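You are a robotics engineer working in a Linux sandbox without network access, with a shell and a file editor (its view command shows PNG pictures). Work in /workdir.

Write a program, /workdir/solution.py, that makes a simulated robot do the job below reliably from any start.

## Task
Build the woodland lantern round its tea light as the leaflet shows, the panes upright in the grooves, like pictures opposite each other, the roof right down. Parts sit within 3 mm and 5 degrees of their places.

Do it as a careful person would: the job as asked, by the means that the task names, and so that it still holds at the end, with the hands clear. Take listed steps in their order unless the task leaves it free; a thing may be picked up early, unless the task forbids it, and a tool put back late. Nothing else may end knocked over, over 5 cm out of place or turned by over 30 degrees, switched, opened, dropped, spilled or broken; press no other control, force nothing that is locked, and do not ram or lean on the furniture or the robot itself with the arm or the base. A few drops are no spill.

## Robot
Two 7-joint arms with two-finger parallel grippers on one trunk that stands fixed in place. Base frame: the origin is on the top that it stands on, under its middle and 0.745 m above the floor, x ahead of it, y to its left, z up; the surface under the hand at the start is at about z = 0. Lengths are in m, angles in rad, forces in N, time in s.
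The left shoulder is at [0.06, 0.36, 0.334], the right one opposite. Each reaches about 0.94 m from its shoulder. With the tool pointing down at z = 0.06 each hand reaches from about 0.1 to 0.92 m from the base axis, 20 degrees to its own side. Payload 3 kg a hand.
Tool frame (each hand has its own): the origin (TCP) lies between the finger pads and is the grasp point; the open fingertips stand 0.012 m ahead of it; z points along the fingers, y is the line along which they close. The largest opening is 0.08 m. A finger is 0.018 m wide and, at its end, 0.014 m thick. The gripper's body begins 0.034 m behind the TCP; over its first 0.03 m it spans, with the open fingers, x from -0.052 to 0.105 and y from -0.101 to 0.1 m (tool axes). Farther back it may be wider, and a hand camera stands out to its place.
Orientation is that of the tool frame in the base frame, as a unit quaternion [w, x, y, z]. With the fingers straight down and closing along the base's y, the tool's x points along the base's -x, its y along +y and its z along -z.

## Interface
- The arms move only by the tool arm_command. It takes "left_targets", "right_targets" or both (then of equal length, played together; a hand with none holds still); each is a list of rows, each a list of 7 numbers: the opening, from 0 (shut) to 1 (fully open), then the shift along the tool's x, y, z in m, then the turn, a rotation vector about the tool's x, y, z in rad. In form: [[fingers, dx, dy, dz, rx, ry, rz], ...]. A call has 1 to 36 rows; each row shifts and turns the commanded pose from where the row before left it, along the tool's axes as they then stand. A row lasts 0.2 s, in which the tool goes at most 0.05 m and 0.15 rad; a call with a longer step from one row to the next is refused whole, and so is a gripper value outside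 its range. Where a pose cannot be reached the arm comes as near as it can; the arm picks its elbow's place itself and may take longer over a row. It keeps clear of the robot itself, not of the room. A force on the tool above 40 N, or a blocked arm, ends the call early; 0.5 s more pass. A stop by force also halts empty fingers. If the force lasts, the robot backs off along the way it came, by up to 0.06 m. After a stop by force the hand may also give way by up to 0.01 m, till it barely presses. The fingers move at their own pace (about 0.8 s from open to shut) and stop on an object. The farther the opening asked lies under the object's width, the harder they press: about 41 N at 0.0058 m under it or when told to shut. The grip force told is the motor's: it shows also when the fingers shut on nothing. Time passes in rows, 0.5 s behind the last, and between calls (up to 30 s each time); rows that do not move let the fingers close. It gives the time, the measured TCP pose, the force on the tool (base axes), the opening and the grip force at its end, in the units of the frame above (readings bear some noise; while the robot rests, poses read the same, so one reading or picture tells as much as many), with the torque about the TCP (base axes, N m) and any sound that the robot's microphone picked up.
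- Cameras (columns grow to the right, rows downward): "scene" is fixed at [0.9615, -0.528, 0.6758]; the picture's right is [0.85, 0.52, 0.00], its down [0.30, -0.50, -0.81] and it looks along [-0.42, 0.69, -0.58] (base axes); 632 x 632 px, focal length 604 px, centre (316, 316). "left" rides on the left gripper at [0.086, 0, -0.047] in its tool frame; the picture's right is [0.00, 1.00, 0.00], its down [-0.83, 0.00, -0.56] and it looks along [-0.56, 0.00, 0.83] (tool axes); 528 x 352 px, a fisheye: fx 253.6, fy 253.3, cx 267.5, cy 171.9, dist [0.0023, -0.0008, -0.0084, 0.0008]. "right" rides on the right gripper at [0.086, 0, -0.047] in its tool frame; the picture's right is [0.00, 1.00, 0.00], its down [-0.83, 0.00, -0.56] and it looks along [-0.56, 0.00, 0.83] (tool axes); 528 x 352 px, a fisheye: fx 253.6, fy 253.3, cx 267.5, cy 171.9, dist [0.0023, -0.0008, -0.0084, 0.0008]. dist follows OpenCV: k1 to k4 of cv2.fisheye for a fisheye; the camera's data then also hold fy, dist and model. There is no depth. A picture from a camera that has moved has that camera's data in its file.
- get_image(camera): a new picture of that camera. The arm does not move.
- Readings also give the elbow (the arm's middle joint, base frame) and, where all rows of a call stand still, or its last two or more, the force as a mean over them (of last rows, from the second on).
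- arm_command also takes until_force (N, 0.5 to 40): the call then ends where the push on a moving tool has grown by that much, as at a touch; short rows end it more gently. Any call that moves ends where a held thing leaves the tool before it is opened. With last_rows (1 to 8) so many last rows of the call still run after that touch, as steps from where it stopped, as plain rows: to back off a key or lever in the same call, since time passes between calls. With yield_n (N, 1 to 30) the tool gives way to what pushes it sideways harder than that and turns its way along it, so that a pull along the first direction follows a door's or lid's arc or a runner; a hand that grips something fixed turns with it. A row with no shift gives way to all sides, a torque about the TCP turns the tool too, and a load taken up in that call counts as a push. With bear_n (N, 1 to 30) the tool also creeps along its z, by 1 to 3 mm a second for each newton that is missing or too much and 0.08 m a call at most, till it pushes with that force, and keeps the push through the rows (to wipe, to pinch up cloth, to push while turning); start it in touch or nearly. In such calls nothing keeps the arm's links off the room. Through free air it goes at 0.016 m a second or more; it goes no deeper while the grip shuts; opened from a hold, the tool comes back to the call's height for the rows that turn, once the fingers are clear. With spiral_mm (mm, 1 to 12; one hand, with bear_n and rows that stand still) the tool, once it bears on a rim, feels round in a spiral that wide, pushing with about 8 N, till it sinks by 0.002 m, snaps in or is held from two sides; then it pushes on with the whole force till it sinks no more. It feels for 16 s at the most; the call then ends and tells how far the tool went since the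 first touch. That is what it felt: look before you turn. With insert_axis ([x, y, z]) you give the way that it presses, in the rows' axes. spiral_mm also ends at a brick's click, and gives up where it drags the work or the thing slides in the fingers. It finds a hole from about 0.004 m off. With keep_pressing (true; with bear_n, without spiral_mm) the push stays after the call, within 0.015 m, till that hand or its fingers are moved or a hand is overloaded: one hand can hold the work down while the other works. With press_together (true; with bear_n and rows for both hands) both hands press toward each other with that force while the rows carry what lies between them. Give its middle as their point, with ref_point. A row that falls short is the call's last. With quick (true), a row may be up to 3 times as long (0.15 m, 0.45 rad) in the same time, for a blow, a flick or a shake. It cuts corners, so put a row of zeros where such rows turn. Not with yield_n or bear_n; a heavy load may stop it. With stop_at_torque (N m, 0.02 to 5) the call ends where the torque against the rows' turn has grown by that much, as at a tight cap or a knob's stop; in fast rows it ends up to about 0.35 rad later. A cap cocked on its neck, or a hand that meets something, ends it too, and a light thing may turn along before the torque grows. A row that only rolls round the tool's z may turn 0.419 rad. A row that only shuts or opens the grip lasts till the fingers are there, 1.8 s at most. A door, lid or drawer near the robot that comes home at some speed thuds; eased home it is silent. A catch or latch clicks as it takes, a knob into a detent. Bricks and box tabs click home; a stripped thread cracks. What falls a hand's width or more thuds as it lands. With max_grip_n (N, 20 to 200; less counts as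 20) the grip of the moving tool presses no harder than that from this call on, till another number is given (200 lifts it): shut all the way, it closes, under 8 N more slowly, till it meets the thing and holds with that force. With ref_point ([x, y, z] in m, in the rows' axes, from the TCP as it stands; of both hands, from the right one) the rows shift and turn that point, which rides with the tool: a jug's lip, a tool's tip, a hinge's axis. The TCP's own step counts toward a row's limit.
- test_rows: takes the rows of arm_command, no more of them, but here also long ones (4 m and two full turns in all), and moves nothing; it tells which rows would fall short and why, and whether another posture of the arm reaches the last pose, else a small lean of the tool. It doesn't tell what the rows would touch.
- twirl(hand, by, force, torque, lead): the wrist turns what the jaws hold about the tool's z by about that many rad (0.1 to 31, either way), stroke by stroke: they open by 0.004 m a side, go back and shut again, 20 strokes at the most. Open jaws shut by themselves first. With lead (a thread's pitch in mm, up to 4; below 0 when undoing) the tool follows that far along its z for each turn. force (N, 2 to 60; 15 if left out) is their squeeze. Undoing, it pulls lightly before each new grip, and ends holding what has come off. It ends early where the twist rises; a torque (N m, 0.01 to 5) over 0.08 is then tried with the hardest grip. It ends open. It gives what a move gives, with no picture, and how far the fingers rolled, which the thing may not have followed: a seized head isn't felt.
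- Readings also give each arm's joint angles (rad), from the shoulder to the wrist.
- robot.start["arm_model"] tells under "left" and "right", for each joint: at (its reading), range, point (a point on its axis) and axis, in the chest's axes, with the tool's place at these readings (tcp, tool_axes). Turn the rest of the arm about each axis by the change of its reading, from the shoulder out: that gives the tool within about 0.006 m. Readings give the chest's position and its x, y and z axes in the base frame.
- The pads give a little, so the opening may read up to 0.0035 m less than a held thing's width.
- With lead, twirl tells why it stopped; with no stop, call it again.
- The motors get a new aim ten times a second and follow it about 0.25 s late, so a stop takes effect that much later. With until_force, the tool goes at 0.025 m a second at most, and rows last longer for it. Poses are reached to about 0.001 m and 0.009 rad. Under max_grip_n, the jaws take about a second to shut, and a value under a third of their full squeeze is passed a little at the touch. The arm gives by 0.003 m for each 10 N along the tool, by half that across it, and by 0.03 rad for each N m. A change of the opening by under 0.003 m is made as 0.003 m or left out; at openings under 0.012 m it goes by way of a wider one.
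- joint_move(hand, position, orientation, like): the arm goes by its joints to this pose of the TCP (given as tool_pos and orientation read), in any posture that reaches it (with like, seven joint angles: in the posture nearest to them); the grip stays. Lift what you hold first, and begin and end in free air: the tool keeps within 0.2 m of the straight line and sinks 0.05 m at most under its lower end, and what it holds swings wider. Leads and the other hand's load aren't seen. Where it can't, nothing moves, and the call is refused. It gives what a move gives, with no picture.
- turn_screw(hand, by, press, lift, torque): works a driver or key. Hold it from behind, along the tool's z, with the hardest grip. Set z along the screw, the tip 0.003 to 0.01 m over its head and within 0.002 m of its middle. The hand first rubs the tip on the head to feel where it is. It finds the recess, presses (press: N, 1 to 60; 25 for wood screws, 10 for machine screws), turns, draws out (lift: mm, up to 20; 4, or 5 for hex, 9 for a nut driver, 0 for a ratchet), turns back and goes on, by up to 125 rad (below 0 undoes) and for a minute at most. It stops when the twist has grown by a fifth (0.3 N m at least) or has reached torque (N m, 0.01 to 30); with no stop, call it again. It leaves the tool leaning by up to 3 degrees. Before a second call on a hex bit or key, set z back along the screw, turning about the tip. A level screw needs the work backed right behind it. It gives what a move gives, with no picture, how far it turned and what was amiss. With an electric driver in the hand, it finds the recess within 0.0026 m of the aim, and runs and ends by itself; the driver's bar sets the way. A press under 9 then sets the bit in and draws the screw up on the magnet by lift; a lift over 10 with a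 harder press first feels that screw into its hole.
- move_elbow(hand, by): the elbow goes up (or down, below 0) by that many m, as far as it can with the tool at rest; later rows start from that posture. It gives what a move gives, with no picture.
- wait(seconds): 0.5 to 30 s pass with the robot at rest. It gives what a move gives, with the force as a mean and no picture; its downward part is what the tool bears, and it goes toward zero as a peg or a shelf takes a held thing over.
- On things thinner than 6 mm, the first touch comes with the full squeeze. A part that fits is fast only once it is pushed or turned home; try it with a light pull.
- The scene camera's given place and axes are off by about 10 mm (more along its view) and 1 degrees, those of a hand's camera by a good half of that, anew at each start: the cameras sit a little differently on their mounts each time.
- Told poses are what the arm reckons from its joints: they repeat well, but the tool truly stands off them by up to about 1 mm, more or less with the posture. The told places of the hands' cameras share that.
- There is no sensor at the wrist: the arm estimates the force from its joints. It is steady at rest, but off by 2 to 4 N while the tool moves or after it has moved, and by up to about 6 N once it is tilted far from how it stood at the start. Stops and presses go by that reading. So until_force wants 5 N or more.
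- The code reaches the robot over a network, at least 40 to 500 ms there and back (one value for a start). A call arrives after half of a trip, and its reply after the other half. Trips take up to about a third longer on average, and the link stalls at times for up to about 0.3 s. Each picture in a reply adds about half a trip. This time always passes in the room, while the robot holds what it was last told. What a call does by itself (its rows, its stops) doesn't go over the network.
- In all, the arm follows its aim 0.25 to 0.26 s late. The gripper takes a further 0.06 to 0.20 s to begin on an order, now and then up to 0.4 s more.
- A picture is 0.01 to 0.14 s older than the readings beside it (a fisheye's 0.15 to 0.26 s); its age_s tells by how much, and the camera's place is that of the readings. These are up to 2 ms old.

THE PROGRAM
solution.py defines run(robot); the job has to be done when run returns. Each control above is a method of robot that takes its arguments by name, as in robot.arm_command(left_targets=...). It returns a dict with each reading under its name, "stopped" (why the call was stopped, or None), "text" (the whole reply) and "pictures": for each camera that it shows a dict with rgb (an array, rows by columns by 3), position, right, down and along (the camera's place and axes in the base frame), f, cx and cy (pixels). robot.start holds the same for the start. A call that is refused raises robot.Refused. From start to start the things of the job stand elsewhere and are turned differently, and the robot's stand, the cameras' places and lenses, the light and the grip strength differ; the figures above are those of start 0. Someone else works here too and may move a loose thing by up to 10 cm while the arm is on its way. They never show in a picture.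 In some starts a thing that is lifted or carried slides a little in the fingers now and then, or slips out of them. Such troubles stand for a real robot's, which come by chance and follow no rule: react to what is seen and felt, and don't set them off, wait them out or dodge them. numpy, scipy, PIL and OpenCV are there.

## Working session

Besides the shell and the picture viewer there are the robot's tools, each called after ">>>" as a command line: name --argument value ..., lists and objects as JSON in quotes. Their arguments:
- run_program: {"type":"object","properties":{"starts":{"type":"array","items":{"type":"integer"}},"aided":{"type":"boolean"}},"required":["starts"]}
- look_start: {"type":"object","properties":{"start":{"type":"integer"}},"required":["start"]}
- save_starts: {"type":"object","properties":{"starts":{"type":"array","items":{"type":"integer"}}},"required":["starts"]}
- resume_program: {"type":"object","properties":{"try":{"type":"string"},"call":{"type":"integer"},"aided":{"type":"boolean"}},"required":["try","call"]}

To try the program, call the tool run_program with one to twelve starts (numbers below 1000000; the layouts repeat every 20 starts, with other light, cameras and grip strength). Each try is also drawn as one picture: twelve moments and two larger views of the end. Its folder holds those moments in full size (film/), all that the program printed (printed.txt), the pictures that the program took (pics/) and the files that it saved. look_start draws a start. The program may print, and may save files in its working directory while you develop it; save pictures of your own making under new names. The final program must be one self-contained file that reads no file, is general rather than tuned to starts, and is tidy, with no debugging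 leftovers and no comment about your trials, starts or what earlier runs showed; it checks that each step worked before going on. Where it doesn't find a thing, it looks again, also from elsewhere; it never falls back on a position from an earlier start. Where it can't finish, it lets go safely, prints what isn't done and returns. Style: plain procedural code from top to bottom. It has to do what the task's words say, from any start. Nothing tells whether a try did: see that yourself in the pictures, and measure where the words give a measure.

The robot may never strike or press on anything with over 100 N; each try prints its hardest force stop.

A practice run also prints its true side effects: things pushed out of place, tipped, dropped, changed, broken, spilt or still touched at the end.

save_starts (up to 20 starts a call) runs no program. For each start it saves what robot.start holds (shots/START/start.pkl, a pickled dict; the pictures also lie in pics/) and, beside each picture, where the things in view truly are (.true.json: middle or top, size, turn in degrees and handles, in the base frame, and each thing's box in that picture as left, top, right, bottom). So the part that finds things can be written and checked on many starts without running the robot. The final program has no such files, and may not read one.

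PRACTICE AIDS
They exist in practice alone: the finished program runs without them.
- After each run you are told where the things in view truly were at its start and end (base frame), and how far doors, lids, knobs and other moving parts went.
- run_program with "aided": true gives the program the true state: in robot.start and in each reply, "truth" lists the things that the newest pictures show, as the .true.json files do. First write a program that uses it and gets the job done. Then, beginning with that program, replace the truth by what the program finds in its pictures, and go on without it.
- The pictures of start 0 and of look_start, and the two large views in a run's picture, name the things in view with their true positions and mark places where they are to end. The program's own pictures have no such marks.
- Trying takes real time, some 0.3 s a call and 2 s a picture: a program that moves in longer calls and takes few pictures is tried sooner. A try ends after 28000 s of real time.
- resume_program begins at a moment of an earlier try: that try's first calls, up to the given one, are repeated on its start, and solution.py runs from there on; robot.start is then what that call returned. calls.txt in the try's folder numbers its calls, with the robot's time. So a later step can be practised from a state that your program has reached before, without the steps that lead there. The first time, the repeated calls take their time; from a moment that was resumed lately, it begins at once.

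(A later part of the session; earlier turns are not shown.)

```bash
cd /workdir; sed -n 520,960p dev/p2.py
```

```text
        note("  slide?", gain, f"{before.sum()}/{len(before)} {after.sum()}/{len(after)}", offset(tracked, part.T) * 1e3)
    if gain < 20 or after.mean() < 0.55:
        part.T = tracked


# ---------------------------------------------------------------- fallen parts

def open_place(cell, hand, part):
    """The tool's pose for setting its load down at the front of the board, with most room round the hand."""
    body, around = loaded_bulk(part.grip.opening, part), surroundings(cell, part, -1)
    centred = shift(*-middle(part)) @ hand.T
    centred = raised(centred, -apply(centred, body.points)[:, 2].min())
    tools = [shift(*cell.middle + (0.13, hand.side * y, 0)) @ turn(z=k * np.pi / 4) @ centred
             for y in (0, 0.1, 0.2, 0.3) for k in range(8)]
    return max(tools, key=lambda tool: min(*(gap(body, tool @ side, around) for side in SIDES[::2]), 0.04) / 0.01
               - awkwardness(hand, tool))


def hand_over(cell, giver, part):
    """Passes a part that had fallen to the other hand, which takes it by its top."""
    part.source = open_place(cell, giver, part)
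    if room_for_two(part, part.grip) < 0.003:
        raise Trouble("it has to be set down in the open and gripped anew")
    taker, way = partner(cell, giver), GRIPS[part.name][0]
    giving, taking = hand_bulk(part.grip.opening), hand_bulk(way.opening)
    spot = cell.foot.T[:3, 3] + (0.12, 0, 0.19)
    across = unit(part.grip.T[:3, 2] - way.T[:3, 2])
    facing = turn(*Rotation.align_vectors([(0, -giver.side, 0)], [across])[0].as_rotvec())
    options = []
    for roll in np.arange(24) * np.pi / 12:
        tool = shift(*spot) @ turn(y=roll) @ facing @ shift(*-SHAPES[part.name].middle) @ inv(part.T)
        for T in ways_round(part, part.T):
            room = gap(taking, T @ way.T, giving)
            merit = min(room, 0.012) / 0.001 - awkwardness(giver, tool) - awkwardness(taker, tool @ T @ way.T)
            options.append((merit, tool, T))
    _, tool, T = max(options, key=lambda option: option[0])
    part.T, part.grip = T, altered(part.grip, T=inv(T) @ part.T @ part.grip.T)
    note("  pass", gap(taking, part.T @ way.T, giving), bearing(giver, tool)[3:], bearing(taker, tool @ part.T @ way.T)[3:])
    rest(cell, taker)
    travel(cell, giver, tool)
    travel(cell, taker, backed(world(part) @ way.T, 0.13), way.opening)
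    move_freely(cell, taker, [backed(world(part) @ way.T, 0.07)])
    check_hold(giver, part)
    views = [look(cell, giver), look(cell, taker)]
    follow_slide(cell, views, part, FALLEN)
    note("  seen", [round(support([v], part, cell.parts), 2) for v in views], gap(taking, part.T @ way.T, giving), draw=(views, [part], cell.parts))
    if gap(taking, part.T @ way.T, giving) < 0.002:
        raise Trouble("there is no room for the other hand on it")
    move_freely(cell, taker, [backed(world(part) @ way.T, 0.05)])
    take(cell, taker, part, way)
    let_go(cell, giver, giver.width, 0.06)
    rest(cell, giver)
    part.source = tool_pose((*spot[:2], BOARD + way.T[2, 3]))
    return taker


def put_back(cell, hand, part):
    """Sets a held part down where it came from."""
    slide = (part.T @ part.grip.T)[2, 3]
    travel(cell, hand, raised(part.source, 0.02 + slide))
    lower(cell, hand, 0.023, 8)


def overlap(points, pieces):
    """The area, in square millimetres, that the shadow of some points shares with the shadows of the pieces."""
    own, *others = (cv2.convexHull(np.float32(each)[:, :2] * 1000) for each in [points] + pieces)
    return sum(cv2.intersectConvexConvex(own, other)[0] for other in others)


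def ways_out(cell, part):
    """Points on a lying part and straight ways to draw it by them to more room on the board, the best first.

    The part trails behind the point, so only a lane of its width has to be free.
    """
    half, centre = SHAPES[part.name].corners.max(axis=0) * (1, 1, 0.5), middle(part)
    pieces, solids = obstacles(cell, part), surroundings(cell, part, -1).solids
    lane = np.array(rings([(0.8 * half[0], 0)], 8))

    def roominess(point):
        return min(distance((*point[:2], 0.11), solids), 0.12) + min(distance((*point[:2], 0.015), solids), 0.06) / 2

    options = []
    for x, z in np.ndindex(3, 3):
        lever = part.T[:3, :3] @ (np.maximum(half - 0.018, 0) * (x - 1, 0, z - 1))
        start = centre + lever
        for k, length in product(range(16), (0.03, 0.06, 0.1, 0.15, 0.2)):
            way = length * turn(z=k * np.pi / 8)[:3, 0] + (0, 0, BOARD + half[1] - start[2])
            gain = roominess(start + way - norm(lever) * unit(lever + way)) - roominess(centre) - 0.1 * length
            on_board = (abs(start + way - cell.middle - (0.035, 0, 0))[:2] < (0.14, 0.34)).all()
            if gain > 0 and on_board and way[:2] @ lever[:2] >= 0:
                if overlap(start + np.r_[lane, lane + way], pieces) < overlap(start + lane, pieces) + 20:
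                    options.append((gain, tuple(start + (0, 0, half[1])), way))
    return [option[1:] for option in sorted(options, key=lambda option: -option[0])]


def touching_poses(hand, point):
    """The poses in which the edge of the shut fingertips rests on a point, those that suit the hand first."""
    tools = [tool_pose(point, k * np.pi / 8, pitch) @ shift(0.009 * np.sign(pitch), 0, -FINGERTIP)
             for k in range(16) for pitch in (-0.2, 0, 0.25, 0.5)]
    return sorted(tools, key=lambda tool: awkwardness(hand, tool))


def plan_drag(cell, hand, part):
    """A pose in which the fingertips touch a lying part and a way along which the hand can draw it, or None."""
    corners = apply(part.T, SHAPES[part.name].corners)
    if corners[:, 2].max() > 0.07:
        return None
    # a holder that the part lies on is not in its way
    cell = altered(cell, holders=[piece for piece in cell.holders if not overlap(corners, [piece])])
    around, tools = surroundings(cell, part, -0.02), {}

    def passes(tool, way):
        return all(gap(hand_bulk(0), shift(*way * share) @ tool, around) > 0.004 for share in np.linspace(1, 0, 7))

    for touch, way in ways_out(cell, part):
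        if touch not in tools:
            tools[touch] = [tool for tool in touching_poses(hand, touch) if passes(tool, np.array([0, 0, 0.03]))]
        for tool in tools[touch]:
            if passes(tool, way):
                return tool, way
    return None


def drag(cell, hand, part, tool, way):
    """Sets the fingertips on a part and draws it slowly along, for as long as they stay on it."""
    travel(cell, hand, raised(tool, 0.03), 0)
    move(cell, hand, [raised(tool, 0.012)])
    lower(cell, hand, 0.025, 6)
    move(cell, hand, 8 * [hand.aim], bear_n=6)
    legs = round(norm(way) / 0.025)
    for _ in range(legs):
        stopped = move(cell, hand, [shift(*way / legs) @ hand.aim], pace=0.003, bear_n=6)
        note("  dragged", way * 1e3, _, legs, stopped, hand.force, apply(hand.T, hand_bulk(0).points)[:, 2].min() * 1e3)
        if stopped or apply(hand.T, hand_bulk(0).points)[:, 2].min() < BOARD + SHAPES[part.name].corners[:, 1].max():
            break
    hand.aim = hand.T


def hand_for(cell, point):
    return cell.left if point[1] > cell.foot.T[1, 3] else cell.right


def movable(cell, part):
    """Upright parts that may be moved for a fallen part's sake, each with the tool's pose for setting it down.

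    A built post can go back to where it came from, and a toadstool pane into the stand that a fir pane has left.
    """
    if part.name == "post":
        return [(post, post.source) for post in built(cell, "post")]
    panes = [pane for pane in unbuilt(cell, "toadstool pane") if pane.loose is STANDING]
    return [(pane, other.source) for pane in panes for other in built(cell, part.name)
            if all(norm((each.T - other.source)[:2, 3]) > 0.02 for each in panes)]


def in_the_way(cell, hand, part):
    """The nearest movable part and its new place, if the hand could get at the fallen part without those."""
    moves, solids = movable(cell, part), bulk(placed(part.T, part.name)).solids
    bare = altered(cell, parts=[other for other in cell.parts if all(other is not each for each, _ in moves)])
    if moves and (choose_grip(bare, hand, part) or plan_drag(bare, hand, part)):
        return min(moves, key=lambda each: distance(apply(world(each[0]), (0, 0, 0.03)), solids))
    return None


def move_aside(cell, part, place):
    """Picks up an upright part, which is set down at its new place when the hands are cleared."""
    hand = hand_for(cell, place[:3, 3])
    cell.current, part.T, part.on, part.loose = part, world(part), None, STANDING
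    way = choose_grip(cell, hand, part)
    note("  aside", part.name, place[:3, 3] * 1e3)
    if way:
        pick(cell, hand, part, way)
        part.source = place


def make_room(cell, hand, part):
    """Draws a fallen part into the open, or else moves what is in the way; tells whether it could."""
    plan = plan_drag(cell, hand, part)
    obstacle = None if plan else in_the_way(cell, hand, part)
    if not plan and not obstacle:
        return False
    rest(cell, cell.left)
    rest(cell, cell.right)
    if plan:
        drag(cell, hand, part, *plan)
    else:
        move_aside(cell, *obstacle)
    return True


# ---------------------------------------------------------------- building

# top: height of the face to press on; straddle: the jaws' opening for that;
# lead: how far above its seat it meets the lantern; slack: how near its line it has to be there;
# past: how far beyond its seat the hand may push it
PANE = Record(top=0.082, straddle=0, lead=0.086, slack=0.0006, past=0.002)
FITTING = {"tea light": Record(top=0.019, straddle=0.018, lead=0.007, slack=0.0006, past=0),
           "post": Record(top=0.1, straddle=0, lead=0.014, slack=0.0006, past=0.002),
           "roof": Record(top=0.054, straddle=0, lead=0.007, slack=0.001, past=0.002),
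           "fir pane": PANE, "toadstool pane": PANE}

# one attempt after another at setting a part in: the force allowed, and how far beside its line it is aimed
ATTEMPTS = [(8, (0, 0)), (8, (-0.0006, 0)), (8, (0, 0)), (12, (0.0006, 0)), (12, (0, -0.0006)), (16, (0, 0.0006)),
            (20, (0, 0))]

# the leaflet's steps, with each part's seat in the foot's frame
STEPS = ([("tea light", shift(z=0.013))]
         + [("post", shift(x, y, 0.006)) for x in (-0.04, 0.04) for y in (-0.04, 0.04)]
         + [("fir pane", shift(x, 0, 0.02) @ turn(z=QUARTER)) for x in (-0.04, 0.04)]
         + [("toadstool pane", shift(0, y, 0.02)) for y in (-0.04, 0.04)]
         + [("roof", shift(z=0.099))])


def gauge(cell, hand, part):
    """Measures the foot, its posts and the part with both cameras; tells how well the part shows.

    All is told in the working arm's reckoning, so the other hand's view may shift a little.
    """
    foot, watcher = cell.foot, partner(cell, hand)
    views = [look(cell, hand), look(cell, watcher)]
    side = views[1]
    posts = [post for post in built(cell, "post") if post is not part]
    free = [(foot, level(foot.T), spread(3, 3, 0.7, 2, 2, 20)), (side, side.told, OTHER_ARM)]
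    free += [(post, post.seat, spread(0.4, 0.4, 0.2, 3, 3, 20)) for post in posts]
    fit(views, [foot] + posts, cell.parts, free, (5, 4, 3))
    if support(views, foot, cell.parts) < 0.5:
        note("  foot lost", draw=(views, [foot, part] + posts, cell.parts))
        raise Trouble("the foot is not where it was")
    if part.on is hand:
        follow_slide(cell, views, part, HELD)
        free.append((part, between_pads(part), HELD))
    else:
        free.append((part, part.seat, spread(0.4, 0.4, 0.4, 8, 8, 15)))
    fit(views, [foot, part] + posts, cell.parts, free, (2, 1.5, 1.5))
    note("  gauge", np.round([support([view], p, cell.parts) for p in (foot, part) for view in views], 2), "seat", offset(foot.T @ part.seat, world(part)) * 1e3,
         *(["hand", offset(inv(part.grip.T), part.T) * 1e3] if part.on is hand else []),
         draw=(views, [foot, part] + posts, cell.parts))
    return np.mean([support([view], part, cell.parts) for view in views])


def gauge_held(cell, hand, part):
    check_hold(hand, part)
    if gauge(cell, hand, part) < 0.45:
        raise Trouble("it is not seen in the hand")


def mouth(cell, part):
    """Where the part has to be when it meets the lantern; panes and roof go by the posts' tops."""
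    T = raised(level(cell.foot.T) @ part.seat, FITTING[part.name].lead + cell.foot.T[2, 3] - BOARD)
    tops = [apply(inv(T) @ world(post), (0, 0, 0.1)) for post in built(cell, "post") if part.seat[2, 3] > 0.015]
    tops = np.array([top[:2] for top in tops if norm(top[:2]) < 0.07])
    if len(tops):
        square = np.round(tops / 0.04) * 0.04
        twist = (square[:, 0] * tops[:, 1] - square[:, 1] * tops[:, 0]).sum() / (square ** 2).sum()
        T = T @ shift(*tops.mean(axis=0)) @ turn(z=twist)
    return T


def entry(cell, part, aside=(0, 0)):
    """How far the part's lower corners are off their line, and how far the last of them is in."""
    corners = SHAPES[part.name].corners
    corners = corners[corners[:, 2] == 0]
    errors = apply(inv(shift(*aside) @ mouth(cell, part)) @ world(part), corners) - corners
    sideways = abs(errors.mean(axis=0))[:2] if part.name == "tea light" else abs(errors[:, :2]).max(axis=0)
    if part.name.endswith("pane"):
        sideways[0] /= 2        # its cut corners guide it along its width
    return sideways.max(), -errors[:, 2].max()


def line_up(cell, hand, part, aside):
    """Brings the part just over its mouth, looking and correcting till it is on its line.

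    The arm sticks in tiny moves, so each correction comes down anew from above.
    """
    for correction in range(5):
        goal = shift(*aside, 0.004) @ mouth(cell, part) @ inv(part.T)
        if correction:
            goal = goal @ inv(hand.T) @ hand.aim
        move(cell, hand, [raised(goal, 0.008), raised(goal, 0.008), goal], until_force=8)
        gauge_held(cell, hand, part)
        note("  line", np.array(entry(cell, part)) * 1e3)
        if entry(cell, part, aside)[0] < FITTING[part.name].slack:
            return


def height_over_seat(cell, part):
    return offset(cell.foot.T @ part.seat, world(part))[2]


def enter(cell, hand, part):
    """Tries the first few millimetres, and tells whether the part really went in."""
    lower(cell, hand, height_over_seat(cell, part) - FITTING[part.name].lead + 0.007, 8)
    gauge_held(cell, hand, part)
    sideways, depth = entry(cell, part)
    note("  enter", sideways * 1e3, depth * 1e3)
    return depth > 0.003 and sideways < 0.003


def set_in(cell, hand, part, seat):
    """Lowers the held part into its seat; if it catches on the way, it is drawn out and lined up anew."""
    part.seat = min(ways_round(part, seat), key=lambda T: awkwardness(hand, cell.foot.T @ T @ part.grip.T))
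    travel(cell, hand, raised(mouth(cell, part), 0.028) @ inv(part.T))
    for force, aside in ATTEMPTS:
        gauge_held(cell, hand, part)
        line_up(cell, hand, part, aside)
        if enter(cell, hand, part):
            lower(cell, hand, height_over_seat(cell, part) + FITTING[part.name].past, force)
            if height_over_seat(cell, part) < 0.003:
                break
        out = FITTING[part.name].lead + 0.012 - height_over_seat(cell, part)
        move(cell, hand, [raised(hand.aim, out)], pace=0.006)
    else:
        raise Trouble("it does not go in")
    part.T, part.on = part.seat, cell.foot
    let_go(cell, hand, part.grip.width, 0.04)


def press_home(cell, hand, part):
    """Presses on the part with the fingertips; where they come to rest shows whether it is right down."""
    how = FITTING[part.name]
    touch = cell.foot.T @ part.seat @ shift(z=how.top + FINGERTIP) @ turn(y=np.pi)
    move(cell, hand, [hand.aim], how.straddle)
    move(cell, hand, [raised(touch, 0.022)])
    for force in (7, 14, 20):
        met = lower(cell, hand, hand.aim[2, 3] - touch[2, 3] + 0.007, force) or hand.force[2] > 6
        proud = hand.T[2, 3] - touch[2, 3]
        if proud < 0.0015:
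            break
    note("  press", met and True, round(proud * 1e3, 1))
    move_freely(cell, hand, [raised(touch, 0.04)], pace=0.02)
    if not met or not -0.003 < proud < 0.002:
        raise Trouble("it is not right down")


def check_seated(cell, hand, part):
    """Looks at the part from across the lantern."""
    aside = -1.25 * part.seat[:3, 3] if part.name.endswith("pane") else part.seat[:3, 3]
    goal = hand.aim.copy()
    goal[:2, 3] = apply(cell.foot.T, aside)[:2]
    travel(cell, hand, raised(goal, 0.01), 0.06)
    if gauge(cell, hand, part) < 0.35:
        raise Trouble("it is not seen in its place")


def fetch(cell, name):
    """Picks up a part of this name, a fallen one first or else the nearest; tells which hand holds it in the end."""
    def place(part):
        return middle(part)[:2] - cell.foot.T[:2, 3]

    spare = unbuilt(cell, name)
    for part in sorted(spare, key=lambda part: (part.loose is STANDING, norm(place(part)))):
        hand = hand_for(cell, middle(part))
        note(name, hand.name)
        cell.current, other, way = part, partner(cell, hand), choose_grip(cell, hand, part)
        if way:
            apart = part.loose is STANDING and abs(place(part)[1]) > 0.1
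            stand_by(cell, other, watching_pose(cell, other) if apart else resting_pose(cell, other))
            pick(cell, hand, part, way)
            return hand if way is GRIPS[name][0] else hand_over(cell, hand, part)
        if make_room(cell, hand, part):
            break
    cell.tried.clear()
    raise Trouble("there is no room to grip it" if spare else "it was not found")


def build_in(cell, name, seat):
    """One step of the leaflet, from fetching the part to checking that it is home."""
    cell.current = None
    hand = fetch(cell, name)
    part, watcher = load(cell, hand), partner(cell, hand)
    stand_by(cell, watcher, watching_pose(cell, watcher))
    set_in(cell, hand, part, seat)
    press_home(cell, hand, part)
    check_seated(cell, hand, part)


def clear_hands(cell):
    """Sets down what is still held, opens both hands and draws them back; the part in work counts as lost."""
    for hand in sorted((cell.left, cell.right), key=lambda hand: load(cell, hand) is not None):
        part = load(cell, hand)
        if part and hand.width > part.grip.width - 0.0025:
            with suppress(Trouble):
                put_back(cell, hand, part)
        forget(cell, part)
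        with suppress(Trouble):     # the other arm may still be in the way
            let_go(cell, hand, hand.width, 0.03)
            stand_by(cell, hand, resting_pose(cell, hand))
    rest(cell, cell.left)
    rest(cell, cell.right)
    forget(cell, cell.current)


def steps_left(cell):
    filled = [part.seat[:3, 3] for part in cell.parts if part.on is cell.foot]
    return [(name, seat) for name, seat in STEPS if all(norm(seat[:3, 3] - place) > 0.001 for place in filled)]


def build(cell):
    """Works through the leaflet; after a setback it looks round again, each time from somewhere else."""
    for nudge in 5 * [(0, 0, 0), (0, 0, 0), (0.1, -0.04, 0.01), (0, -0.12, 0.04)]:
        try:
            if cell.calibrated:
                clear_hands(cell)
                survey(cell, nudge)
            else:
                first_survey(cell)
            while steps_left(cell):
                build_in(cell, *steps_left(cell)[0])
            for hand in (cell.left, cell.right):
                stand_by(cell, hand, resting_pose(cell, hand))
            return
        except Trouble as trouble:
            note("TROUBLE", trouble)
            print(f"Setback with the {cell.current.name if cell.current else 'kit'}: {trouble}.")
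            setback = trouble
    raise setback


def run(robot):
    left, right = (Record(name=name, side=side, on=None, opening=0.08, gain=np.ones(3), mount=Record(T=MOUNT, on=None),
                          posture=list(robot.start[name + "_joint angles"]))
                   for name, side in (("left", 1), ("right", -1)))
    cell = Record(robot=robot, left=left, right=right, middle=np.array([0.5, 0, BOARD]),
                  foot=None, parts=[], holders=[], tried=[], current=None, calibrated=False)
    read(cell, robot.start)
    left.aim, right.aim = left.T, right.T
    try:
        build(cell)
        print("The lantern is built.")
    except (Trouble, robot.Refused) as trouble:
        print(f"Stopped: {trouble}. Not built in: {', '.join(name for name, _ in steps_left(cell)) or 'nothing'}.")
        if cell.calibrated:
            with suppress(Trouble, robot.Refused):
                clear_hands(cell)
```

```bash
cd /workdir; cat dev/p1.py
```

```text
"""Builds the woodland lantern: tea light, four posts, four panes, roof.

Every part has a small solid model.  Its edges are fitted to the pictures of the
hand cameras, which are first calibrated on the lantern's foot.  One hand sets a
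part in while the other hand watches from the side.  Each step is checked by
touch and by sight; after a setback the board is surveyed anew, and a part that
has fallen is picked up from where it lies.

Poses are 4 x 4 matrices.  Parts, hands and views are records with a pose T,
told in the frame that they are "on" (a hand or the foot), else in the base
frame.  A part's origin is the middle of its underside, with z up; a pane's x
runs along its width.  The record "cell" holds the robot and all that is known.
"""
from contextlib import suppress
from functools import cache
from itertools import product
from types import SimpleNamespace as Record

import cv2
import numpy as np
from numpy.linalg import inv, norm
from scipy.ndimage import maximum_filter1d
from scipy.spatial import ConvexHull
from scipy.spatial.transform import Rotation

BOARD = 0.009           # height of the kit board
QUARTER = np.pi / 2
LIGHT, BROWN, TAN, RED, GREEN, WHITE, YELLOW = range(7)
RANDOM = np.random.default_rng(0)


# ---------------------------------------------------------------- poses

def shift(x=0.0, y=0.0, z=0.0):
    T = np.eye(4)
    T[:3, 3] = x, y, z
    return T


def turn(x=0.0, y=0.0, z=0.0):
    T = np.eye(4)
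    T[:3, :3] = Rotation.from_rotvec([x, y, z]).as_matrix()
    return T


def step(six):
    return shift(*six[:3]) @ turn(*six[3:])


def many_poses(rotations, places):
    poses = np.tile(np.eye(4), (len(places), 1, 1))
    poses[:, :3, :3], poses[:, :3, 3] = rotations.as_matrix(), places
    return poses


def offset(A, B):
    """The shift and rotation vector that lead from pose A to pose B, in A's axes."""
    D = inv(A) @ B
    return np.r_[D[:3, 3], Rotation.from_matrix(D[:3, :3]).as_rotvec()]


def apply(T, points):
    return np.asarray(points) @ T[:3, :3].T + T[:3, 3]


def unit(v):
    return v / (norm(v, axis=-1, keepdims=True) + 1e-12)


def heading(T):
    return np.arctan2(T[1, 0], T[0, 0])


def level(T):
    """The nearest pose that stands upright on the board."""
    return shift(*T[:2, 3], BOARD) @ turn(z=heading(T))


def spread(x, y, z, about_x, about_y, about_z):
    """Six spreads given in mm and mrad."""
    return np.array([x, y, z, about_x, about_y, about_z]) / 1000


def altered(record, **changes):
    return Record(**{**vars(record), **changes})


def world(frame):
    """A frame's pose in the base frame."""
    return frame.T if frame.on is None else world(frame.on) @ frame.T


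SIDES = [turn(z=k * QUARTER) for k in range(4)]
MOUNT = shift(0.086, 0, -0.047) @ turn(-0.467, -0.467, 1.520)   # a hand camera in its tool frame, as designed
ARM_SPREAD = spread(0.6, 0.6, 0.6, 2, 2, 2)     # how far a tool may stand off its told pose
OTHER_ARM = spread(1.5, 1.5, 1.5, 3, 3, 3)      # how far one arm's reckoning may differ from the other's
STANDING = spread(2, 2, 0.4, 3, 3, 50)          # how far an upright part may be off the pose it was found in
FALLEN = spread(2.5, 2.5, 2.5, 40, 40, 40)      # the same for a fallen one
HELD = spread(2, 0.5, 3, 4, 40, 3)              # the pads hold a part flat, but it may slide and swivel


# ---------------------------------------------------------------- models of the parts

def rings(levels, sides=4):
    """Corners of an upright solid, from its half width at several heights."""
    angles = (np.arange(sides) + 0.5) * 2 * np.pi / sides
    wide = 1 / np.cos(np.pi / sides)
    return [(r * wide * np.cos(a), r * wide * np.sin(a), z) for r, z in levels for a in angles]


def box(xs, ys, zs):
    return [(x, y, z) for x in xs for y in ys for z in zs]


def planes(corners):
    """A convex solid as the equations of its faces."""
    return np.unique(ConvexHull(corners).equations.round(7), axis=0)


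def outline(corners, colour):
    """Edges of a convex solid: each shows where its first face is seen and its second is not."""
    corners = np.array(corners)
    hull = ConvexHull(corners)
    edges = []
    for face, triangle, neighbours in zip(hull.equations, hull.simplices, hull.neighbors):
        for k, other in enumerate(hull.equations[neighbours]):
            a, b = corners[np.delete(triangle, k)]
            if np.cross(face[:3], other[:3]) @ (b - a) < 0:
                a, b = b, a
            if face[:3] @ other[:3] < 0.9999 and norm(b - a) > 0.0025:
                edges.append((a, b, face, other, colour))
    return edges


def marks(line, normal, colour, places=(np.eye(4),)):
    """Edges along a line on a face, with the colour on its left."""
    edges = []
    for T in places:
        points, n = apply(T, line), T[:3, :3] @ normal
        edges += [(a, b, np.r_[n, -n @ a], np.zeros(4), colour) for a, b in zip(points, points[1:])]
    return edges


def shape(pieces, edges, spacing, colour, core, yaws):
    """A model: convex pieces, samples on its edges, its main colour, a few points in it, and turns to search."""
    samples = []
    for a, b, *looks in edges:
        count = max(1, round(norm(b - a) / spacing))
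        samples += [(a + (b - a) * (k + 0.5) / count, unit(b - a), *looks) for k in range(count)]
    order = np.argsort(np.arange(len(samples)) * 0.618034 % 1)
    points, tangents, front, back, colours = (np.array(column)[order] for column in zip(*samples))
    corners = np.concatenate(pieces)
    return Record(pieces=pieces, solids=[planes(piece) for piece in pieces], corners=corners,
                  middle=corners.max(axis=0) * (0, 0, 0.5), points=points, tangents=tangents, front=front, back=back,
                  colours=colours, spacing=spacing, colour=colour, core=core, yaws=yaws)


def foot_shape():
    block = rings([(0.058, 0), (0.058, 0.0185), (0.0565, 0.020)])
    socket, recess = rings([(0.0086, 0.0195)])[::-1], rings([(0.0208, 0.020)], 24)[::-1]
    holes = (marks(socket + socket[:1], (0, 0, 1), LIGHT, [T @ shift(0.04, 0.04) for T in SIDES])
             + marks(recess + recess[:1], (0, 0, 1), LIGHT))
    return shape([block], outline(block, BROWN) + holes, 0.004,
                 BROWN, rings([(0.028, 0.02)], 8), np.arange(18) * QUARTER / 18)


def tea_light_shape():
    body = rings([(0.018, 0), (0.019, 0.002), (0.019, 0.019)], 24)
    flame = rings([(0.002, 0.019), (0.004, 0.023), (0.0038, 0.029), (0.001, 0.037)], 6)
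    rim = rings([(0.019, 0.019)], 24)
    edges = outline(body, WHITE) + marks(rim + rim[:1], (0, 0, 1), WHITE) + 3 * outline(flame, YELLOW)
    return shape([body, flame], edges, 0.003, WHITE, rings([(0.012, 0.019)], 8), [0])


def post_shape():
    bar = rings([(0.008, 0), (0.008, 0.0975), (0.0075, 0.1)])
    grooves = (marks([(0.008, 0.0018, 0.097), (0.008, 0.0018, 0)], (1, 0, 0), LIGHT, SIDES)
               + marks([(0.008, -0.0018, 0), (0.008, -0.0018, 0.097)], (1, 0, 0), LIGHT, SIDES))
    notch = [(0.0075, -0.0027, 0.1), (0.0037, -0.0027, 0.1), (0.0037, 0.0027, 0.1), (0.0075, 0.0027, 0.1)]
    edges = outline(bar, TAN) + grooves + marks(notch, (0, 0, 1), LIGHT, SIDES)
    return shape([bar], edges, 0.003,
                 TAN, box((-0.005, 0.005), (-0.005, 0.005), (0.05, 0.085)), np.arange(6) * QUARTER / 6)


def pane_shape(colour, half_picture):
    plate = box((-0.036, 0.036), (-0.0015, 0.0015), (0.002, 0.082)) + box((-0.0347, 0.0347), (-0.0015, 0.0015), (0,))
    right = np.array([(x, 1.5, z) for x, z in half_picture]) / 1000
    picture = np.concatenate([right[::-1], right[1:] * (-1, 1, 1), right[-1:]])
    return shape([plate], outline(plate, colour) + marks(picture, (0, 1, 0), colour, SIDES[::2]), 0.003,
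                 colour, [(0, 0, 0.080), (0, 0, 0.076)], np.arange(36) * np.pi / 36)


def roof_shape():
    cap = rings([(0.058, 0), (0.058, 0.012), (0.008, 0.036)])
    knob = rings([(0.009, 0.042), (0.0105, 0.044), (0.0105, 0.052), (0.009, 0.054)], 12)
    return shape([cap, knob], outline(cap, BROWN) + outline(knob, LIGHT), 0.004,
                 BROWN, rings([(0.04, 0.02)], 8), np.arange(18) * QUARTER / 18)


# one half of each pane's picture, in mm
FIR = [(0, 70), (12, 52), (7, 52), (17.5, 37), (10, 37), (22.5, 19.7), (4.4, 19.7), (4.4, 11.5)]
TOADSTOOL = [(0, 67), (8.8, 65), (16, 59.2), (21, 51.2), (23, 40.2), (6.3, 40.2), (9, 13.5)]
SHAPES = {"foot": foot_shape(), "tea light": tea_light_shape(), "post": post_shape(), "roof": roof_shape(),
          "fir pane": pane_shape(GREEN, FIR), "toadstool pane": pane_shape(RED, TOADSTOOL)}


def gripper_pieces(opening):
    """The hand's body and fingers in the tool frame."""
    pieces = [box((-0.032, 0.032), (-0.101, 0.101), (-0.1, -0.034))]
    for side in (-1, 1):
        inner = side * opening / 2
        pieces.append(box((-0.009, 0.009), (inner, inner + side * 0.014), (-0.008, 0.012)))
        pieces.append(box((-0.011, 0.011), (inner + side * 0.004, inner + side * 0.028), (-0.034, -0.008)))
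    return pieces


CAMERA_AND_WRIST = [box((-0.052, 0.105), (-0.03, 0.03), (-0.1, -0.034)), rings([(0.055, -0.15), (0.055, -0.1)], 8),
                    rings([(0.14, -0.25), (0.14, -0.17), (0.09, -0.14)], 8)]


def middle(part):
    return apply(world(part), SHAPES[part.name].middle)


def upside_down(T, name):
    return T @ shift(*2 * SHAPES[name].middle) @ turn(x=np.pi)


def placed(T, name):
    return [apply(T, piece) for piece in SHAPES[name].pieces]


def bulk(pieces):
    """Convex pieces as solids and as points along their edges, for measuring gaps."""
    edges = [(a, b) for piece in pieces for a, b, *_ in outline(piece, LIGHT) if tuple(a) < tuple(b)]
    return Record(solids=[planes(piece) for piece in pieces],
                  points=np.concatenate([np.linspace(a, b, 2 + int(norm(b - a) / 0.012)) for a, b in edges]))


def distance(points, solids):
    """How far each point lies from the nearest solid; below 0 inside it."""
    return np.min([(points @ solid[:, :3].T + solid[:, 3]).max(axis=-1) for solid in solids], axis=0)


def gap(moving, T, standing):
    """The least distance between a bulk at the pose T and a standing one; below 0 if they overlap."""
    return min(distance(apply(T, moving.points), standing.solids).min(),
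               distance(apply(inv(T), standing.points), moving.solids).min())


# ---------------------------------------------------------------- pictures

def ramp(value, low, high):
    return np.clip((value - low) / (high - low), 0, 1)


def colour_maps(image):
    """How much each pixel looks like each colour of the kit."""
    r, g, b = np.log(image + 8).transpose(2, 0, 1)
    warm, sunny = r - g, g - b
    wood = ramp(warm, 0.0, 0.15) * ramp(warm, 0.95, 0.7)
    return np.array([ramp(r, 3.2, 5.6) * 2,
                     wood * ramp(warm - 0.7 * sunny, 0.04, 0.16),
                     wood * ramp(sunny - 0.5 * warm, 0.0, 0.1) * ramp(g, 5.3, 5.05),
                     ramp(warm, 0.55, 1.0),
                     ramp(warm, -0.2, -0.5) * ramp(sunny, 0.05, 0.3),
                     ramp(np.minimum(r, b), 5.2, 5.4),
                     ramp(sunny - warm, 0.12, 0.35) * ramp(warm, -0.05, 0.1)], np.float32)


def groove_map(image):
    """Where a thin dark line in pale wood is near: what tells a lying post from the table."""
    patch = np.ones((5, 5), np.uint8)
    line = np.log(image + 8).transpose(2, 0, 1)
    r, g, b = np.log(cv2.morphologyEx(image, cv2.MORPH_CLOSE, patch) + 8).transpose(2, 0, 1)
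    pale = ramp(r - g, 0.1, 0.2) * ramp(r - g, 0.7, 0.55) * ramp(g - b - 0.5 * (r - g), 0, 0.1)
    dark = ramp(g - line[1], 0.15, 0.35) * ramp(line[0] - line[1], 0, 0.1) * ramp(line[0] - line[1], 0.8, 0.6)
    return cv2.dilate(pale * dark, patch)


def make_view(picture, tool, mount, gain, hands):
    """A picture with its colour maps, its lens, the tool's pose and the hands that may hide things in it."""
    image = cv2.GaussianBlur(picture["rgb"].astype(np.float32) * np.float32(gain), (0, 0), 0.6)
    maps = colour_maps(image)
    rows, columns = image.shape[:2]
    return Record(T=tool, told=tool, on=None, mount=mount, image=image, maps=maps, hands=hands,
                  focal=np.array([picture["f"], picture["fy"]]), dist=picture["dist"],
                  centre=np.array([picture["cx"], picture["cy"]]), size=np.array([columns, rows]))


def camera(view):
    return view.T @ view.mount.T


def pixels(view, points):
    """Where points given in the camera's frame show in its fisheye picture."""
    radius = np.hypot(points[..., 0], points[..., 1]) + 1e-12
    angle = np.arctan2(radius, points[..., 2])
    bent = angle * np.polyval([*view.dist[::-1], 1], np.minimum(angle, 1.3) ** 2)
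    return points[..., :2] * (bent / radius)[..., None] * view.focal + view.centre


def in_picture(view, uv):
    return ((uv > 3) & (uv < view.size - 4)).all(axis=-1) & (norm(uv - view.centre, axis=-1) < 260)


def nearest_pixels(view, uv):
    """Rows and columns, for reading a map."""
    u, v = np.moveaxis(np.clip(np.rint(uv), 0, view.size - 1).astype(int), -1, 0)
    return v, u


def showing(model, eyes, count=None):
    """Which edge samples are on the outline or on a face well seen, from eyes in the model's frame."""
    front, back = model.front[:count], model.back[:count]
    least = np.outer(norm(eyes - model.middle, axis=1), np.where(back.any(axis=1), 0, 0.25))
    eyes = np.c_[eyes, np.ones(len(eyes))]
    return (eyes @ front.T > least) & (eyes @ back.T <= 0)


def hidden(points, eye, solid, margin):
    """Which points lie in or behind a convex solid, grown by margin."""
    start = solid[:, :3] @ eye + solid[:, 3] - margin
    slope = (points - eye) @ solid[:, :3].T
    slope[slope == 0] = 1e-12
    crossing = -start / slope
    enter = np.where(slope < 0, crossing, 0).max(axis=1)
    leave = np.where(slope > 0, crossing, 1).min(axis=1)
    return np.maximum(enter, 0) < np.minimum(leave, 1)


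def visible_edges(view, part, parts):
    """The part's edge samples that the view should show: points, tangents and colours."""
    model, T, lens = SHAPES[part.name], world(part), camera(view)
    keep = showing(model, apply(inv(T), [lens[:3, 3]]))[0]
    points, tangents = apply(T, model.points), model.tangents @ T[:3, :3].T
    uv, next_uv = (pixels(view, apply(inv(lens), p)) for p in (points, points + tangents * model.spacing))
    keep &= in_picture(view, uv) & (norm(next_uv - uv, axis=1) > np.linspace(0.3, 3, len(uv)))
    blockers = [(world(other), SHAPES[other.name].solids, 0.0015) for other in parts if other is not part]
    for place, solids, margin in blockers + [(T, model.solids, -0.0008)] + view.hands:
        back = inv(place)
        for solid in solids:
            keep[keep] = ~hidden(apply(back, points[keep]), apply(back, lens[:3, 3]), solid, margin)
    return points[keep], tangents[keep], model.colours[keep]


def nearest_edges(view, uv, normals, colours, reach):
    """Along each normal, how far off the best edge of that colour lies, and how clear it is."""
    steps = np.arange(-reach - 2, reach + 2.1, 0.5)
    line = uv[:, None] + normals[:, None] * steps[:, None]
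    across = normals[:, None, ::-1] * (-1, 1)
    profile = sum(cv2.remap(view.image, np.float32(line + k * across), None, cv2.INTER_CUBIC,
                            borderMode=cv2.BORDER_REPLICATE) for k in (-1, 0, 1)) / 3
    likeness = colour_maps(np.maximum(profile, 0))[colours, np.arange(len(uv))]
    contrast = np.clip(likeness[:, :-8] - likeness[:, 8:], 0, 1)
    shaded = colours == WHITE       # white takes any shade, so any step counts
    contrast[shaded] = ramp(norm(profile[:, :-8] - profile[:, 8:], axis=2), 10, 80)[shaded]
    slope = norm(profile[:, 2:] - profile[:, :-2], axis=2)
    before, here, after = slope[:, 2:-4], slope[:, 3:-3], slope[:, 4:-2]
    clear = np.where((here >= before) & (here > after), contrast * here / (here + 10), 0)
    best = np.arange(len(uv)), (clear * np.exp(-0.5 * (steps[4:-4] / reach) ** 2)).argmax(axis=1)
    bend = np.minimum(before - 2 * here + after, -1e-6)[best]
    return steps[4:-4][best[1]] + 0.25 * np.clip((before - after)[best] / bend, -1, 1), clear[best]


def edge_misses(view, part, parts, reach):
    """For the part's visible edge samples: place, miss in pixels, its gradient, and clearness."""
    points, tangents, colours = visible_edges(view, part, parts)
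    if not len(points):
        return points, np.zeros(0), points, np.zeros(0)
    back = inv(camera(view))
    uv = pixels(view, apply(back, points))
    motion = np.stack([pixels(view, apply(back, points + d)) - uv for d in np.eye(3) * 1e-6], axis=2) / 1e-6
    normals = unit(np.einsum("nij,nj->ni", motion, tangents))[:, ::-1] * (-1, 1)
    misses, clear = nearest_edges(view, uv, normals, colours, reach)
    return points, misses, np.einsum("ni,nij->nj", normals, motion), clear


def matches(views, part, parts):
    """For each visible edge sample of the part, whether it shows where it is expected."""
    _, misses, _, clear = map(np.concatenate, zip(*[edge_misses(v, part, parts, 2) for v in views]))
    return (abs(misses) < 1.2) & (clear > 0.1)


def support(views, part, parts):
    """The share of the part's visible edges that the pictures bear out."""
    matched = matches(views, part, parts)
    return matched.sum() / max(len(matched), 15)


def fit(views, targets, parts, free, reaches=(4, 3, 2, 1.5)):
    """Moves frames till the targets' edges lie on those in the pictures.

    free lists (frame, expected pose, six spreads about it); parts may hide the targets.
    """
    stiffness = np.concatenate([1 / spreads ** 2 for _, _, spreads in free])
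    for reach in reaches:
        rows = []
        for view in views:
            for part in targets:
                points, misses, gradient, clear = edge_misses(view, part, parts, reach)
                slopes = np.zeros((len(points), len(free), 6))
                for k, (frame, _, _) in enumerate(free):
                    sign = (frame is part or frame is part.on) - (frame is view or frame is view.mount)
                    if sign:
                        T = camera(view) if frame is view.mount else world(frame)
                        lever = np.cross(points - T[:3, 3], gradient)
                        slopes[:, k] = sign * np.c_[gradient @ T[:3, :3], lever @ T[:3, :3]]
                rows.append((slopes.reshape(-1, stiffness.size), misses, ramp(clear, 0.05, 0.4)))
        slopes, misses, trust = map(np.concatenate, zip(*rows))
        astray = np.concatenate([offset(expected, frame.T) for frame, expected, _ in free])
        change = np.zeros(stiffness.size)
        for scale in np.geomspace(reach, max(0.5, reach / 5), 6):
            weighted = slopes.T * trust / (1 + ((misses - slopes @ change) / scale) ** 2) ** 2
            change = np.linalg.solve(weighted @ slopes + np.diag(stiffness), weighted @ misses - stiffness * astray)
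        for (frame, _, _), six in zip(free, change.reshape(-1, 6)):
            frame.T = frame.T @ step(six)


# ---------------------------------------------------------------- searching

def scores(views, model, poses, samples, span=0.002):
    """For many poses at once, the mean contrast in the part's colours across its edges."""
    total, count = np.zeros(len(poses)), np.zeros(len(poses))
    for view in views:
        for first in range(0, len(poses), 3000):
            local = inv(camera(view)) @ poses[first:first + 3000]
            R, p = local[:, :3, :3], local[:, :3, 3]
            m, n = np.nonzero(showing(model, -np.einsum("mji,mj->mi", R, p), samples))
            points = np.einsum("kij,kj->ki", R[m], model.points[n]) + p[m]
            out = np.cross(unit(points), np.einsum("kij,kj->ki", R[m], model.tangents[n]))
            inner, outer = (pixels(view, points + unit(out) * side) for side in (-span, span))
            weight = in_picture(view, inner) * norm(out, axis=1) / norm(points, axis=1)
            contrast = np.subtract(*(view.maps[(model.colours[n], *nearest_pixels(view, uv))] for uv in (inner, outer)))
            total += np.bincount(first + m, np.clip(contrast, -0.3, 0.7) * weight, len(poses))
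            count += np.bincount(first + m, weight, len(poses))
    return total / np.maximum(count, 0.4 * count.max() + 1)


def best_poses(views, model, poses):
    """The likeliest of many poses, best first: quick ratings thin them out for a full one."""
    for keep, share in ((5000, 0.1), (1000, 0.3), (1000, 1)):
        if len(poses) > keep or share == 1:
            poses = poses[np.argsort(-scores(views, model, poses, int(share * len(model.points))))[:keep]]
    return poses


def nearest_views(views, point):
    """The four views that show a point best."""
    def remoteness(view):
        local = apply(inv(camera(view)), point)
        return norm(local) + (not in_picture(view, pixels(view, local)))
    return sorted(views, key=remoteness)[:4]


def candidate(views, name, T, parts, loose):
    """Fits a part that may be at the pose T, and rates it."""
    part = Record(name=name, T=T, on=None, loose=loose)
    close = nearest_views(views, middle(part))
    fit(close, [part], parts, [(part, T, 2 * loose)])
    part.share = support(close, part, parts)
    return part


def free_places(model, parts, near=(0.55, 0.0), radius=np.inf):
    """Places on the board, within a radius of a point, where a part could stand beside the known parts."""
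    places = np.mgrid[0.28:0.82:0.003, -0.56:0.6:0.003, BOARD:1].reshape(3, -1).T
    places = places[norm(places[:, :2] - near[:2], axis=1) < radius]
    for other in parts:
        inside = apply(inv(world(other)), places)[:, :2]
        room = SHAPES[other.name].corners[:, :2].max(axis=0) + model.corners[:, 1].max() * 0.8
        places = places[(abs(inside) > room).any(axis=1)]
    return places


def upright_poses(views, model, places):
    """The likeliest poses of a part that stands at one of these places, best first."""
    poses = np.tile([turn(z=yaw) for yaw in model.yaws], (len(places), 1, 1))
    poses[:, :3, 3] = np.repeat(places, len(model.yaws), axis=0)
    return best_poses(views, model, poses) if len(poses) else poses


def search_standing(views, name, parts, count=1, **region):
    """Looks over the board, where their colour shows, for upright parts of this name other than the known parts."""
    model = SHAPES[name]
    places = free_places(model, parts, **region)
    total, seen = np.zeros((2, len(places)))
    for view in views:
        uv = pixels(view, apply(inv(camera(view)), places[:, None] + model.core))
        total += (view.maps[model.colour][nearest_pixels(view, uv)] * in_picture(view, uv)).sum(axis=1)
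        seen += in_picture(view, uv).sum(axis=1)
    poses = upright_poses(views, model, places[total > 0.35 * np.maximum(seen, len(model.core) * len(views) / 2)])
    found = []
    for _ in range(2 * count + 2):
        if not len(poses):
            break
        part = candidate(views, name, poses[0], parts + found, STANDING)
        poses = poses[norm(poses[:, :3, 3] - poses[0, :3, 3], axis=1) > 0.012]
        if part.share > 0.35 and all(norm(part.T[:3, 3] - other.T[:3, 3]) > 0.015 for other in found):
            found.append(part)
    return sorted(found, key=lambda part: -part.share)[:count]


def masked_view(view, name, parts):
    """The view with only one map left: what looks like such a part and is none of the known ones."""
    colour, maps = SHAPES[name].colour, np.zeros_like(view.maps)
    maps[colour] = groove_map(view.image) if name == "post" else view.maps[colour]
    for part in parts:
        if SHAPES[part.name].colour == colour:
            uv = pixels(view, apply(inv(camera(view)) @ world(part), SHAPES[part.name].points))
            hull = cv2.convexHull(np.int32(uv))
            cv2.fillConvexPoly(maps[colour], hull, 0)
            cv2.polylines(maps[colour], [hull], True, 0, 4)
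    return altered(view, maps=maps)


def guesses(views, model, taken, count=12000):
    """Poses of a part's middle at the free spots where its colour shows most: on a face, and any way round."""
    spots = np.mgrid[0.24:0.86:0.006, -0.56:0.6:0.006, BOARD:0.15:0.008].reshape(3, -1).T
    spots = spots[distance(spots, taken) > 0]
    total, seen = np.zeros((2, len(spots)))
    for view in views:
        uv = pixels(view, apply(inv(camera(view)), spots))
        total += view.maps[model.colour][nearest_pixels(view, uv)] * in_picture(view, uv)
        seen += in_picture(view, uv)
    places = RANDOM.choice(spots[np.argsort(-total / (seen + 1.5))[:1200]], count) + RANDOM.normal(0, 0.004, (count, 3))
    faces = Rotation.create_group("O")[RANDOM.integers(24, size=count)]
    flat = many_poses(Rotation.from_euler("z", RANDOM.uniform(0, 2 * np.pi, (count, 1))) * faces, places)
    flat[::2, 2, 3] = BOARD - (flat[::2, 2, :3] @ (model.corners - model.middle).T).min(axis=1)
    return np.r_[flat, many_poses(Rotation.from_quat(RANDOM.normal(size=(count, 4))), places)]


def search_fallen(views, name, parts, pieces):
    """Looks for a part that may lie any way round: many guesses are each improved step by step."""
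    model, masked = SHAPES[name], [masked_view(view, name, parts) for view in views]
    centred, kernel = shift(*-model.middle), 0.6 * (model.points[:20] - model.middle)
    taken = [planes(piece) + (0, 0, 0, 0.002) for piece in pieces] + [np.array([[0, 0, 1, 0]])]

    def rate(poses, span):
        inner = kernel @ poses[:, :3, :3].transpose(0, 2, 1) + poses[:, None, :3, 3]
        return scores(masked, model, poses @ centred, 100, span) - (distance(inner, taken).min(axis=1) < 0)

    def likeliest(poses):
        found = [candidate(views, name, T, parts, FALLEN) for T in poses]
        return max(found, key=lambda part: (matches(views, part, parts) - 0.3).sum())

    poses, coarse = guesses(masked, model, taken), np.clip(model.corners[:, 0].max() / 6, 0.004, 0.006)
    for count, size, span in ((400, 1, coarse), (150, 0.5, 0.8 * coarse), (60, 0.25, 0.5 * coarse)):
        poses = poses[np.argsort(-rate(poses, span))]
        cells = np.round(np.c_[poses[:, :3, 3] / 0.008, abs(poses[:, :3, 2]) / 0.5])
        poses = poses[np.sort(np.unique(cells, axis=0, return_index=True)[1])[:count]]
        for _ in range(5):
            noise = RANDOM.normal(0, size, (10 * len(poses), 6)) * (RANDOM.random((10 * len(poses), 6)) < 0.5)
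            noise[:len(poses)] = 0
            changes = many_poses(Rotation.from_rotvec(0.2 * noise[:, 3:]), 0.01 * noise[:, :3])
            tries = np.tile(poses, (10, 1, 1)) @ changes
            poses = tries[rate(tries, span).reshape(10, -1).argmax(axis=0) * len(poses) + np.arange(len(poses))]
    best = likeliest(poses @ centred).T
    return likeliest([T @ shift(z=z) for T in (best, upside_down(best, name)) for z in np.linspace(-0.04, 0.04, 21)])
```

```bash
cd /workdir; cat dev/cs.py; cat dev/exp5.py; cat dev/mk.sh; cat dev/sm.sh; cat dev/final.py; cat dev/lastpane.py; ls runs | tail -15
```

```text
exec(open('/workdir/dev/dv.py').read())
def note(*a,**k): pass
def state(run,a,first_run=None):
    D=pickle.load(open(f'/workdir/runs/{run}/drawn.pkl','rb')); D0=pickle.load(open(f'/workdir/runs/{first_run or run}/drawn.pkl','rb'))
    left,right=(Record(name=n,side=s,on=None) for n,s in (('left',1),('right',-1)))
    parts=[Record(name=n,T=T,on=None,loose=STANDING) for n,T in D[a][2]]; foot=next(p for p in parts if p.name=='foot')
    part=Record(name=D[a][1][0][0],T=D[a][1][0][1],on=None,loose=FALLEN)
    cell=Record(left=left,right=right,foot=foot,parts=parts+[part],middle=level(foot.T)[:3,3],tried=[],holders=holders([Record(name=n,T=T) for n,T in D0[min(D0)][2]]))
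    return cell,part

_set_in = set_in
_state = {'done': set()}
def set_in(cell, hand, part, seat):
    if 'rng' not in _state:
        _state['rng'] = np.random.default_rng(int(cell.robot.start['pictures']['left']['rgb'].sum()))
    k = len(steps_left(cell)); rng = _state['rng']
    if part.name.endswith('pane') and k not in _state['done']:
        _state['done'].add(k)
        if rng.random() < (0.25 if k == 5 else 0.7): DROP.append((rng.random() * 0.9, part.grip.width))
    _set_in(cell, hand, part, seat)
cd /workdir; cat dev/p1.py dev/p2.py > dev/core.py; cat dev/core.py dev/tail.py > solution.py; python3 -c "exec(open('solution.py').read())"
for d in /workdir/runs/$1_*; do r=$(basename $d); echo "== $r $(tail -1 $d/log.txt | cut -c1-100)"; python3 /workdir/dev/tr.py $r 0 9999 'TROUBLE|fallen|choose [1-9]|choose 0 -|dragged|  pass|lost|refound' | grep -v '^$' | sed 's/TROUBLE /!/; s/fallen //g; s/there is no room to grip it/noroom/; s/injected drop/inj/; s/stopped in row.*held thing.*/SLIP/; s/it has to be set down.*/SETDOWN/; s/ | /|/g; s/\.[0-9]\([] ]\)/\1/g' | tr '\n' ' ' | cut -c1-${2:-900}; echo; done
"""builds the clean solution.py: p1 + p2 without the note() statements"""
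import ast,sys
src=open('/workdir/dev/p1.py').read()+open('/workdir/dev/p2.py').read()
def isnote(n): return isinstance(n,ast.Expr) and isinstance(n.value,ast.Call) and getattr(n.value.func,'id','')=='note'
drop=set()
for n in ast.walk(ast.parse(src)):
    if isnote(n) or (isinstance(n,ast.If) and not n.orelse and all(map(isnote,n.body))): drop|=set(range(n.lineno,n.end_lineno+1))
out=''.join(l for i,l in enumerate(src.splitlines(True),1) if i not in drop)
open(sys.argv[1] if len(sys.argv)>1 else '/workdir/solution.py','w').write(out); exec(out,{})
for i,l in enumerate(out.splitlines(),1):
    if len(l)>120: print(i,len(l),l)
print(len(out.splitlines()),'lines')
"""the working hand's picture after the last pane is home, for each try of a call"""
import sys,glob,json,cv2,numpy as np,os
ims=[]
for d in sorted(glob.glob(f'/workdir/runs/{sys.argv[1]}_*')):
    P=sorted(glob.glob(d+'/pics/*.png')); names=[os.path.basename(p) for p in P]
    # pairs right,left belong to the panes
    k=max(i for i in range(len(P)-1) if 'right' in names[i] and 'left' in names[i+1] and int(names[i+1].split('_')[0])==int(names[i].split('_')[0])+1 and json.load(open(P[i][:-3]+'json'))['position'][2]<0.26)
    a,b=(cv2.imread(p) for p in P[k:k+2])
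    im=np.hstack([cv2.resize(a[30:330,200:500],(200,200)),cv2.resize(b[90:270,174:354],(200,200))]); cv2.putText(im,d[-8:]+' '+names[k][:3],(4,16),0,.55,(0,255,255),2); ims.append(im)
while len(ims)%4: ims.append(ims[0]*0)
cv2.imwrite('/workdir/pics/a.png',np.vstack([np.hstack(ims[k:k+4]) for k in range(0,len(ims),4)]))
037_start136
037_start137
037_start138
037_start139
038_start138
039_start138
040_start138
041_start140
041_start143
041_start144
041_start146
041_start147
041_start150
041_start157
041_start158
```

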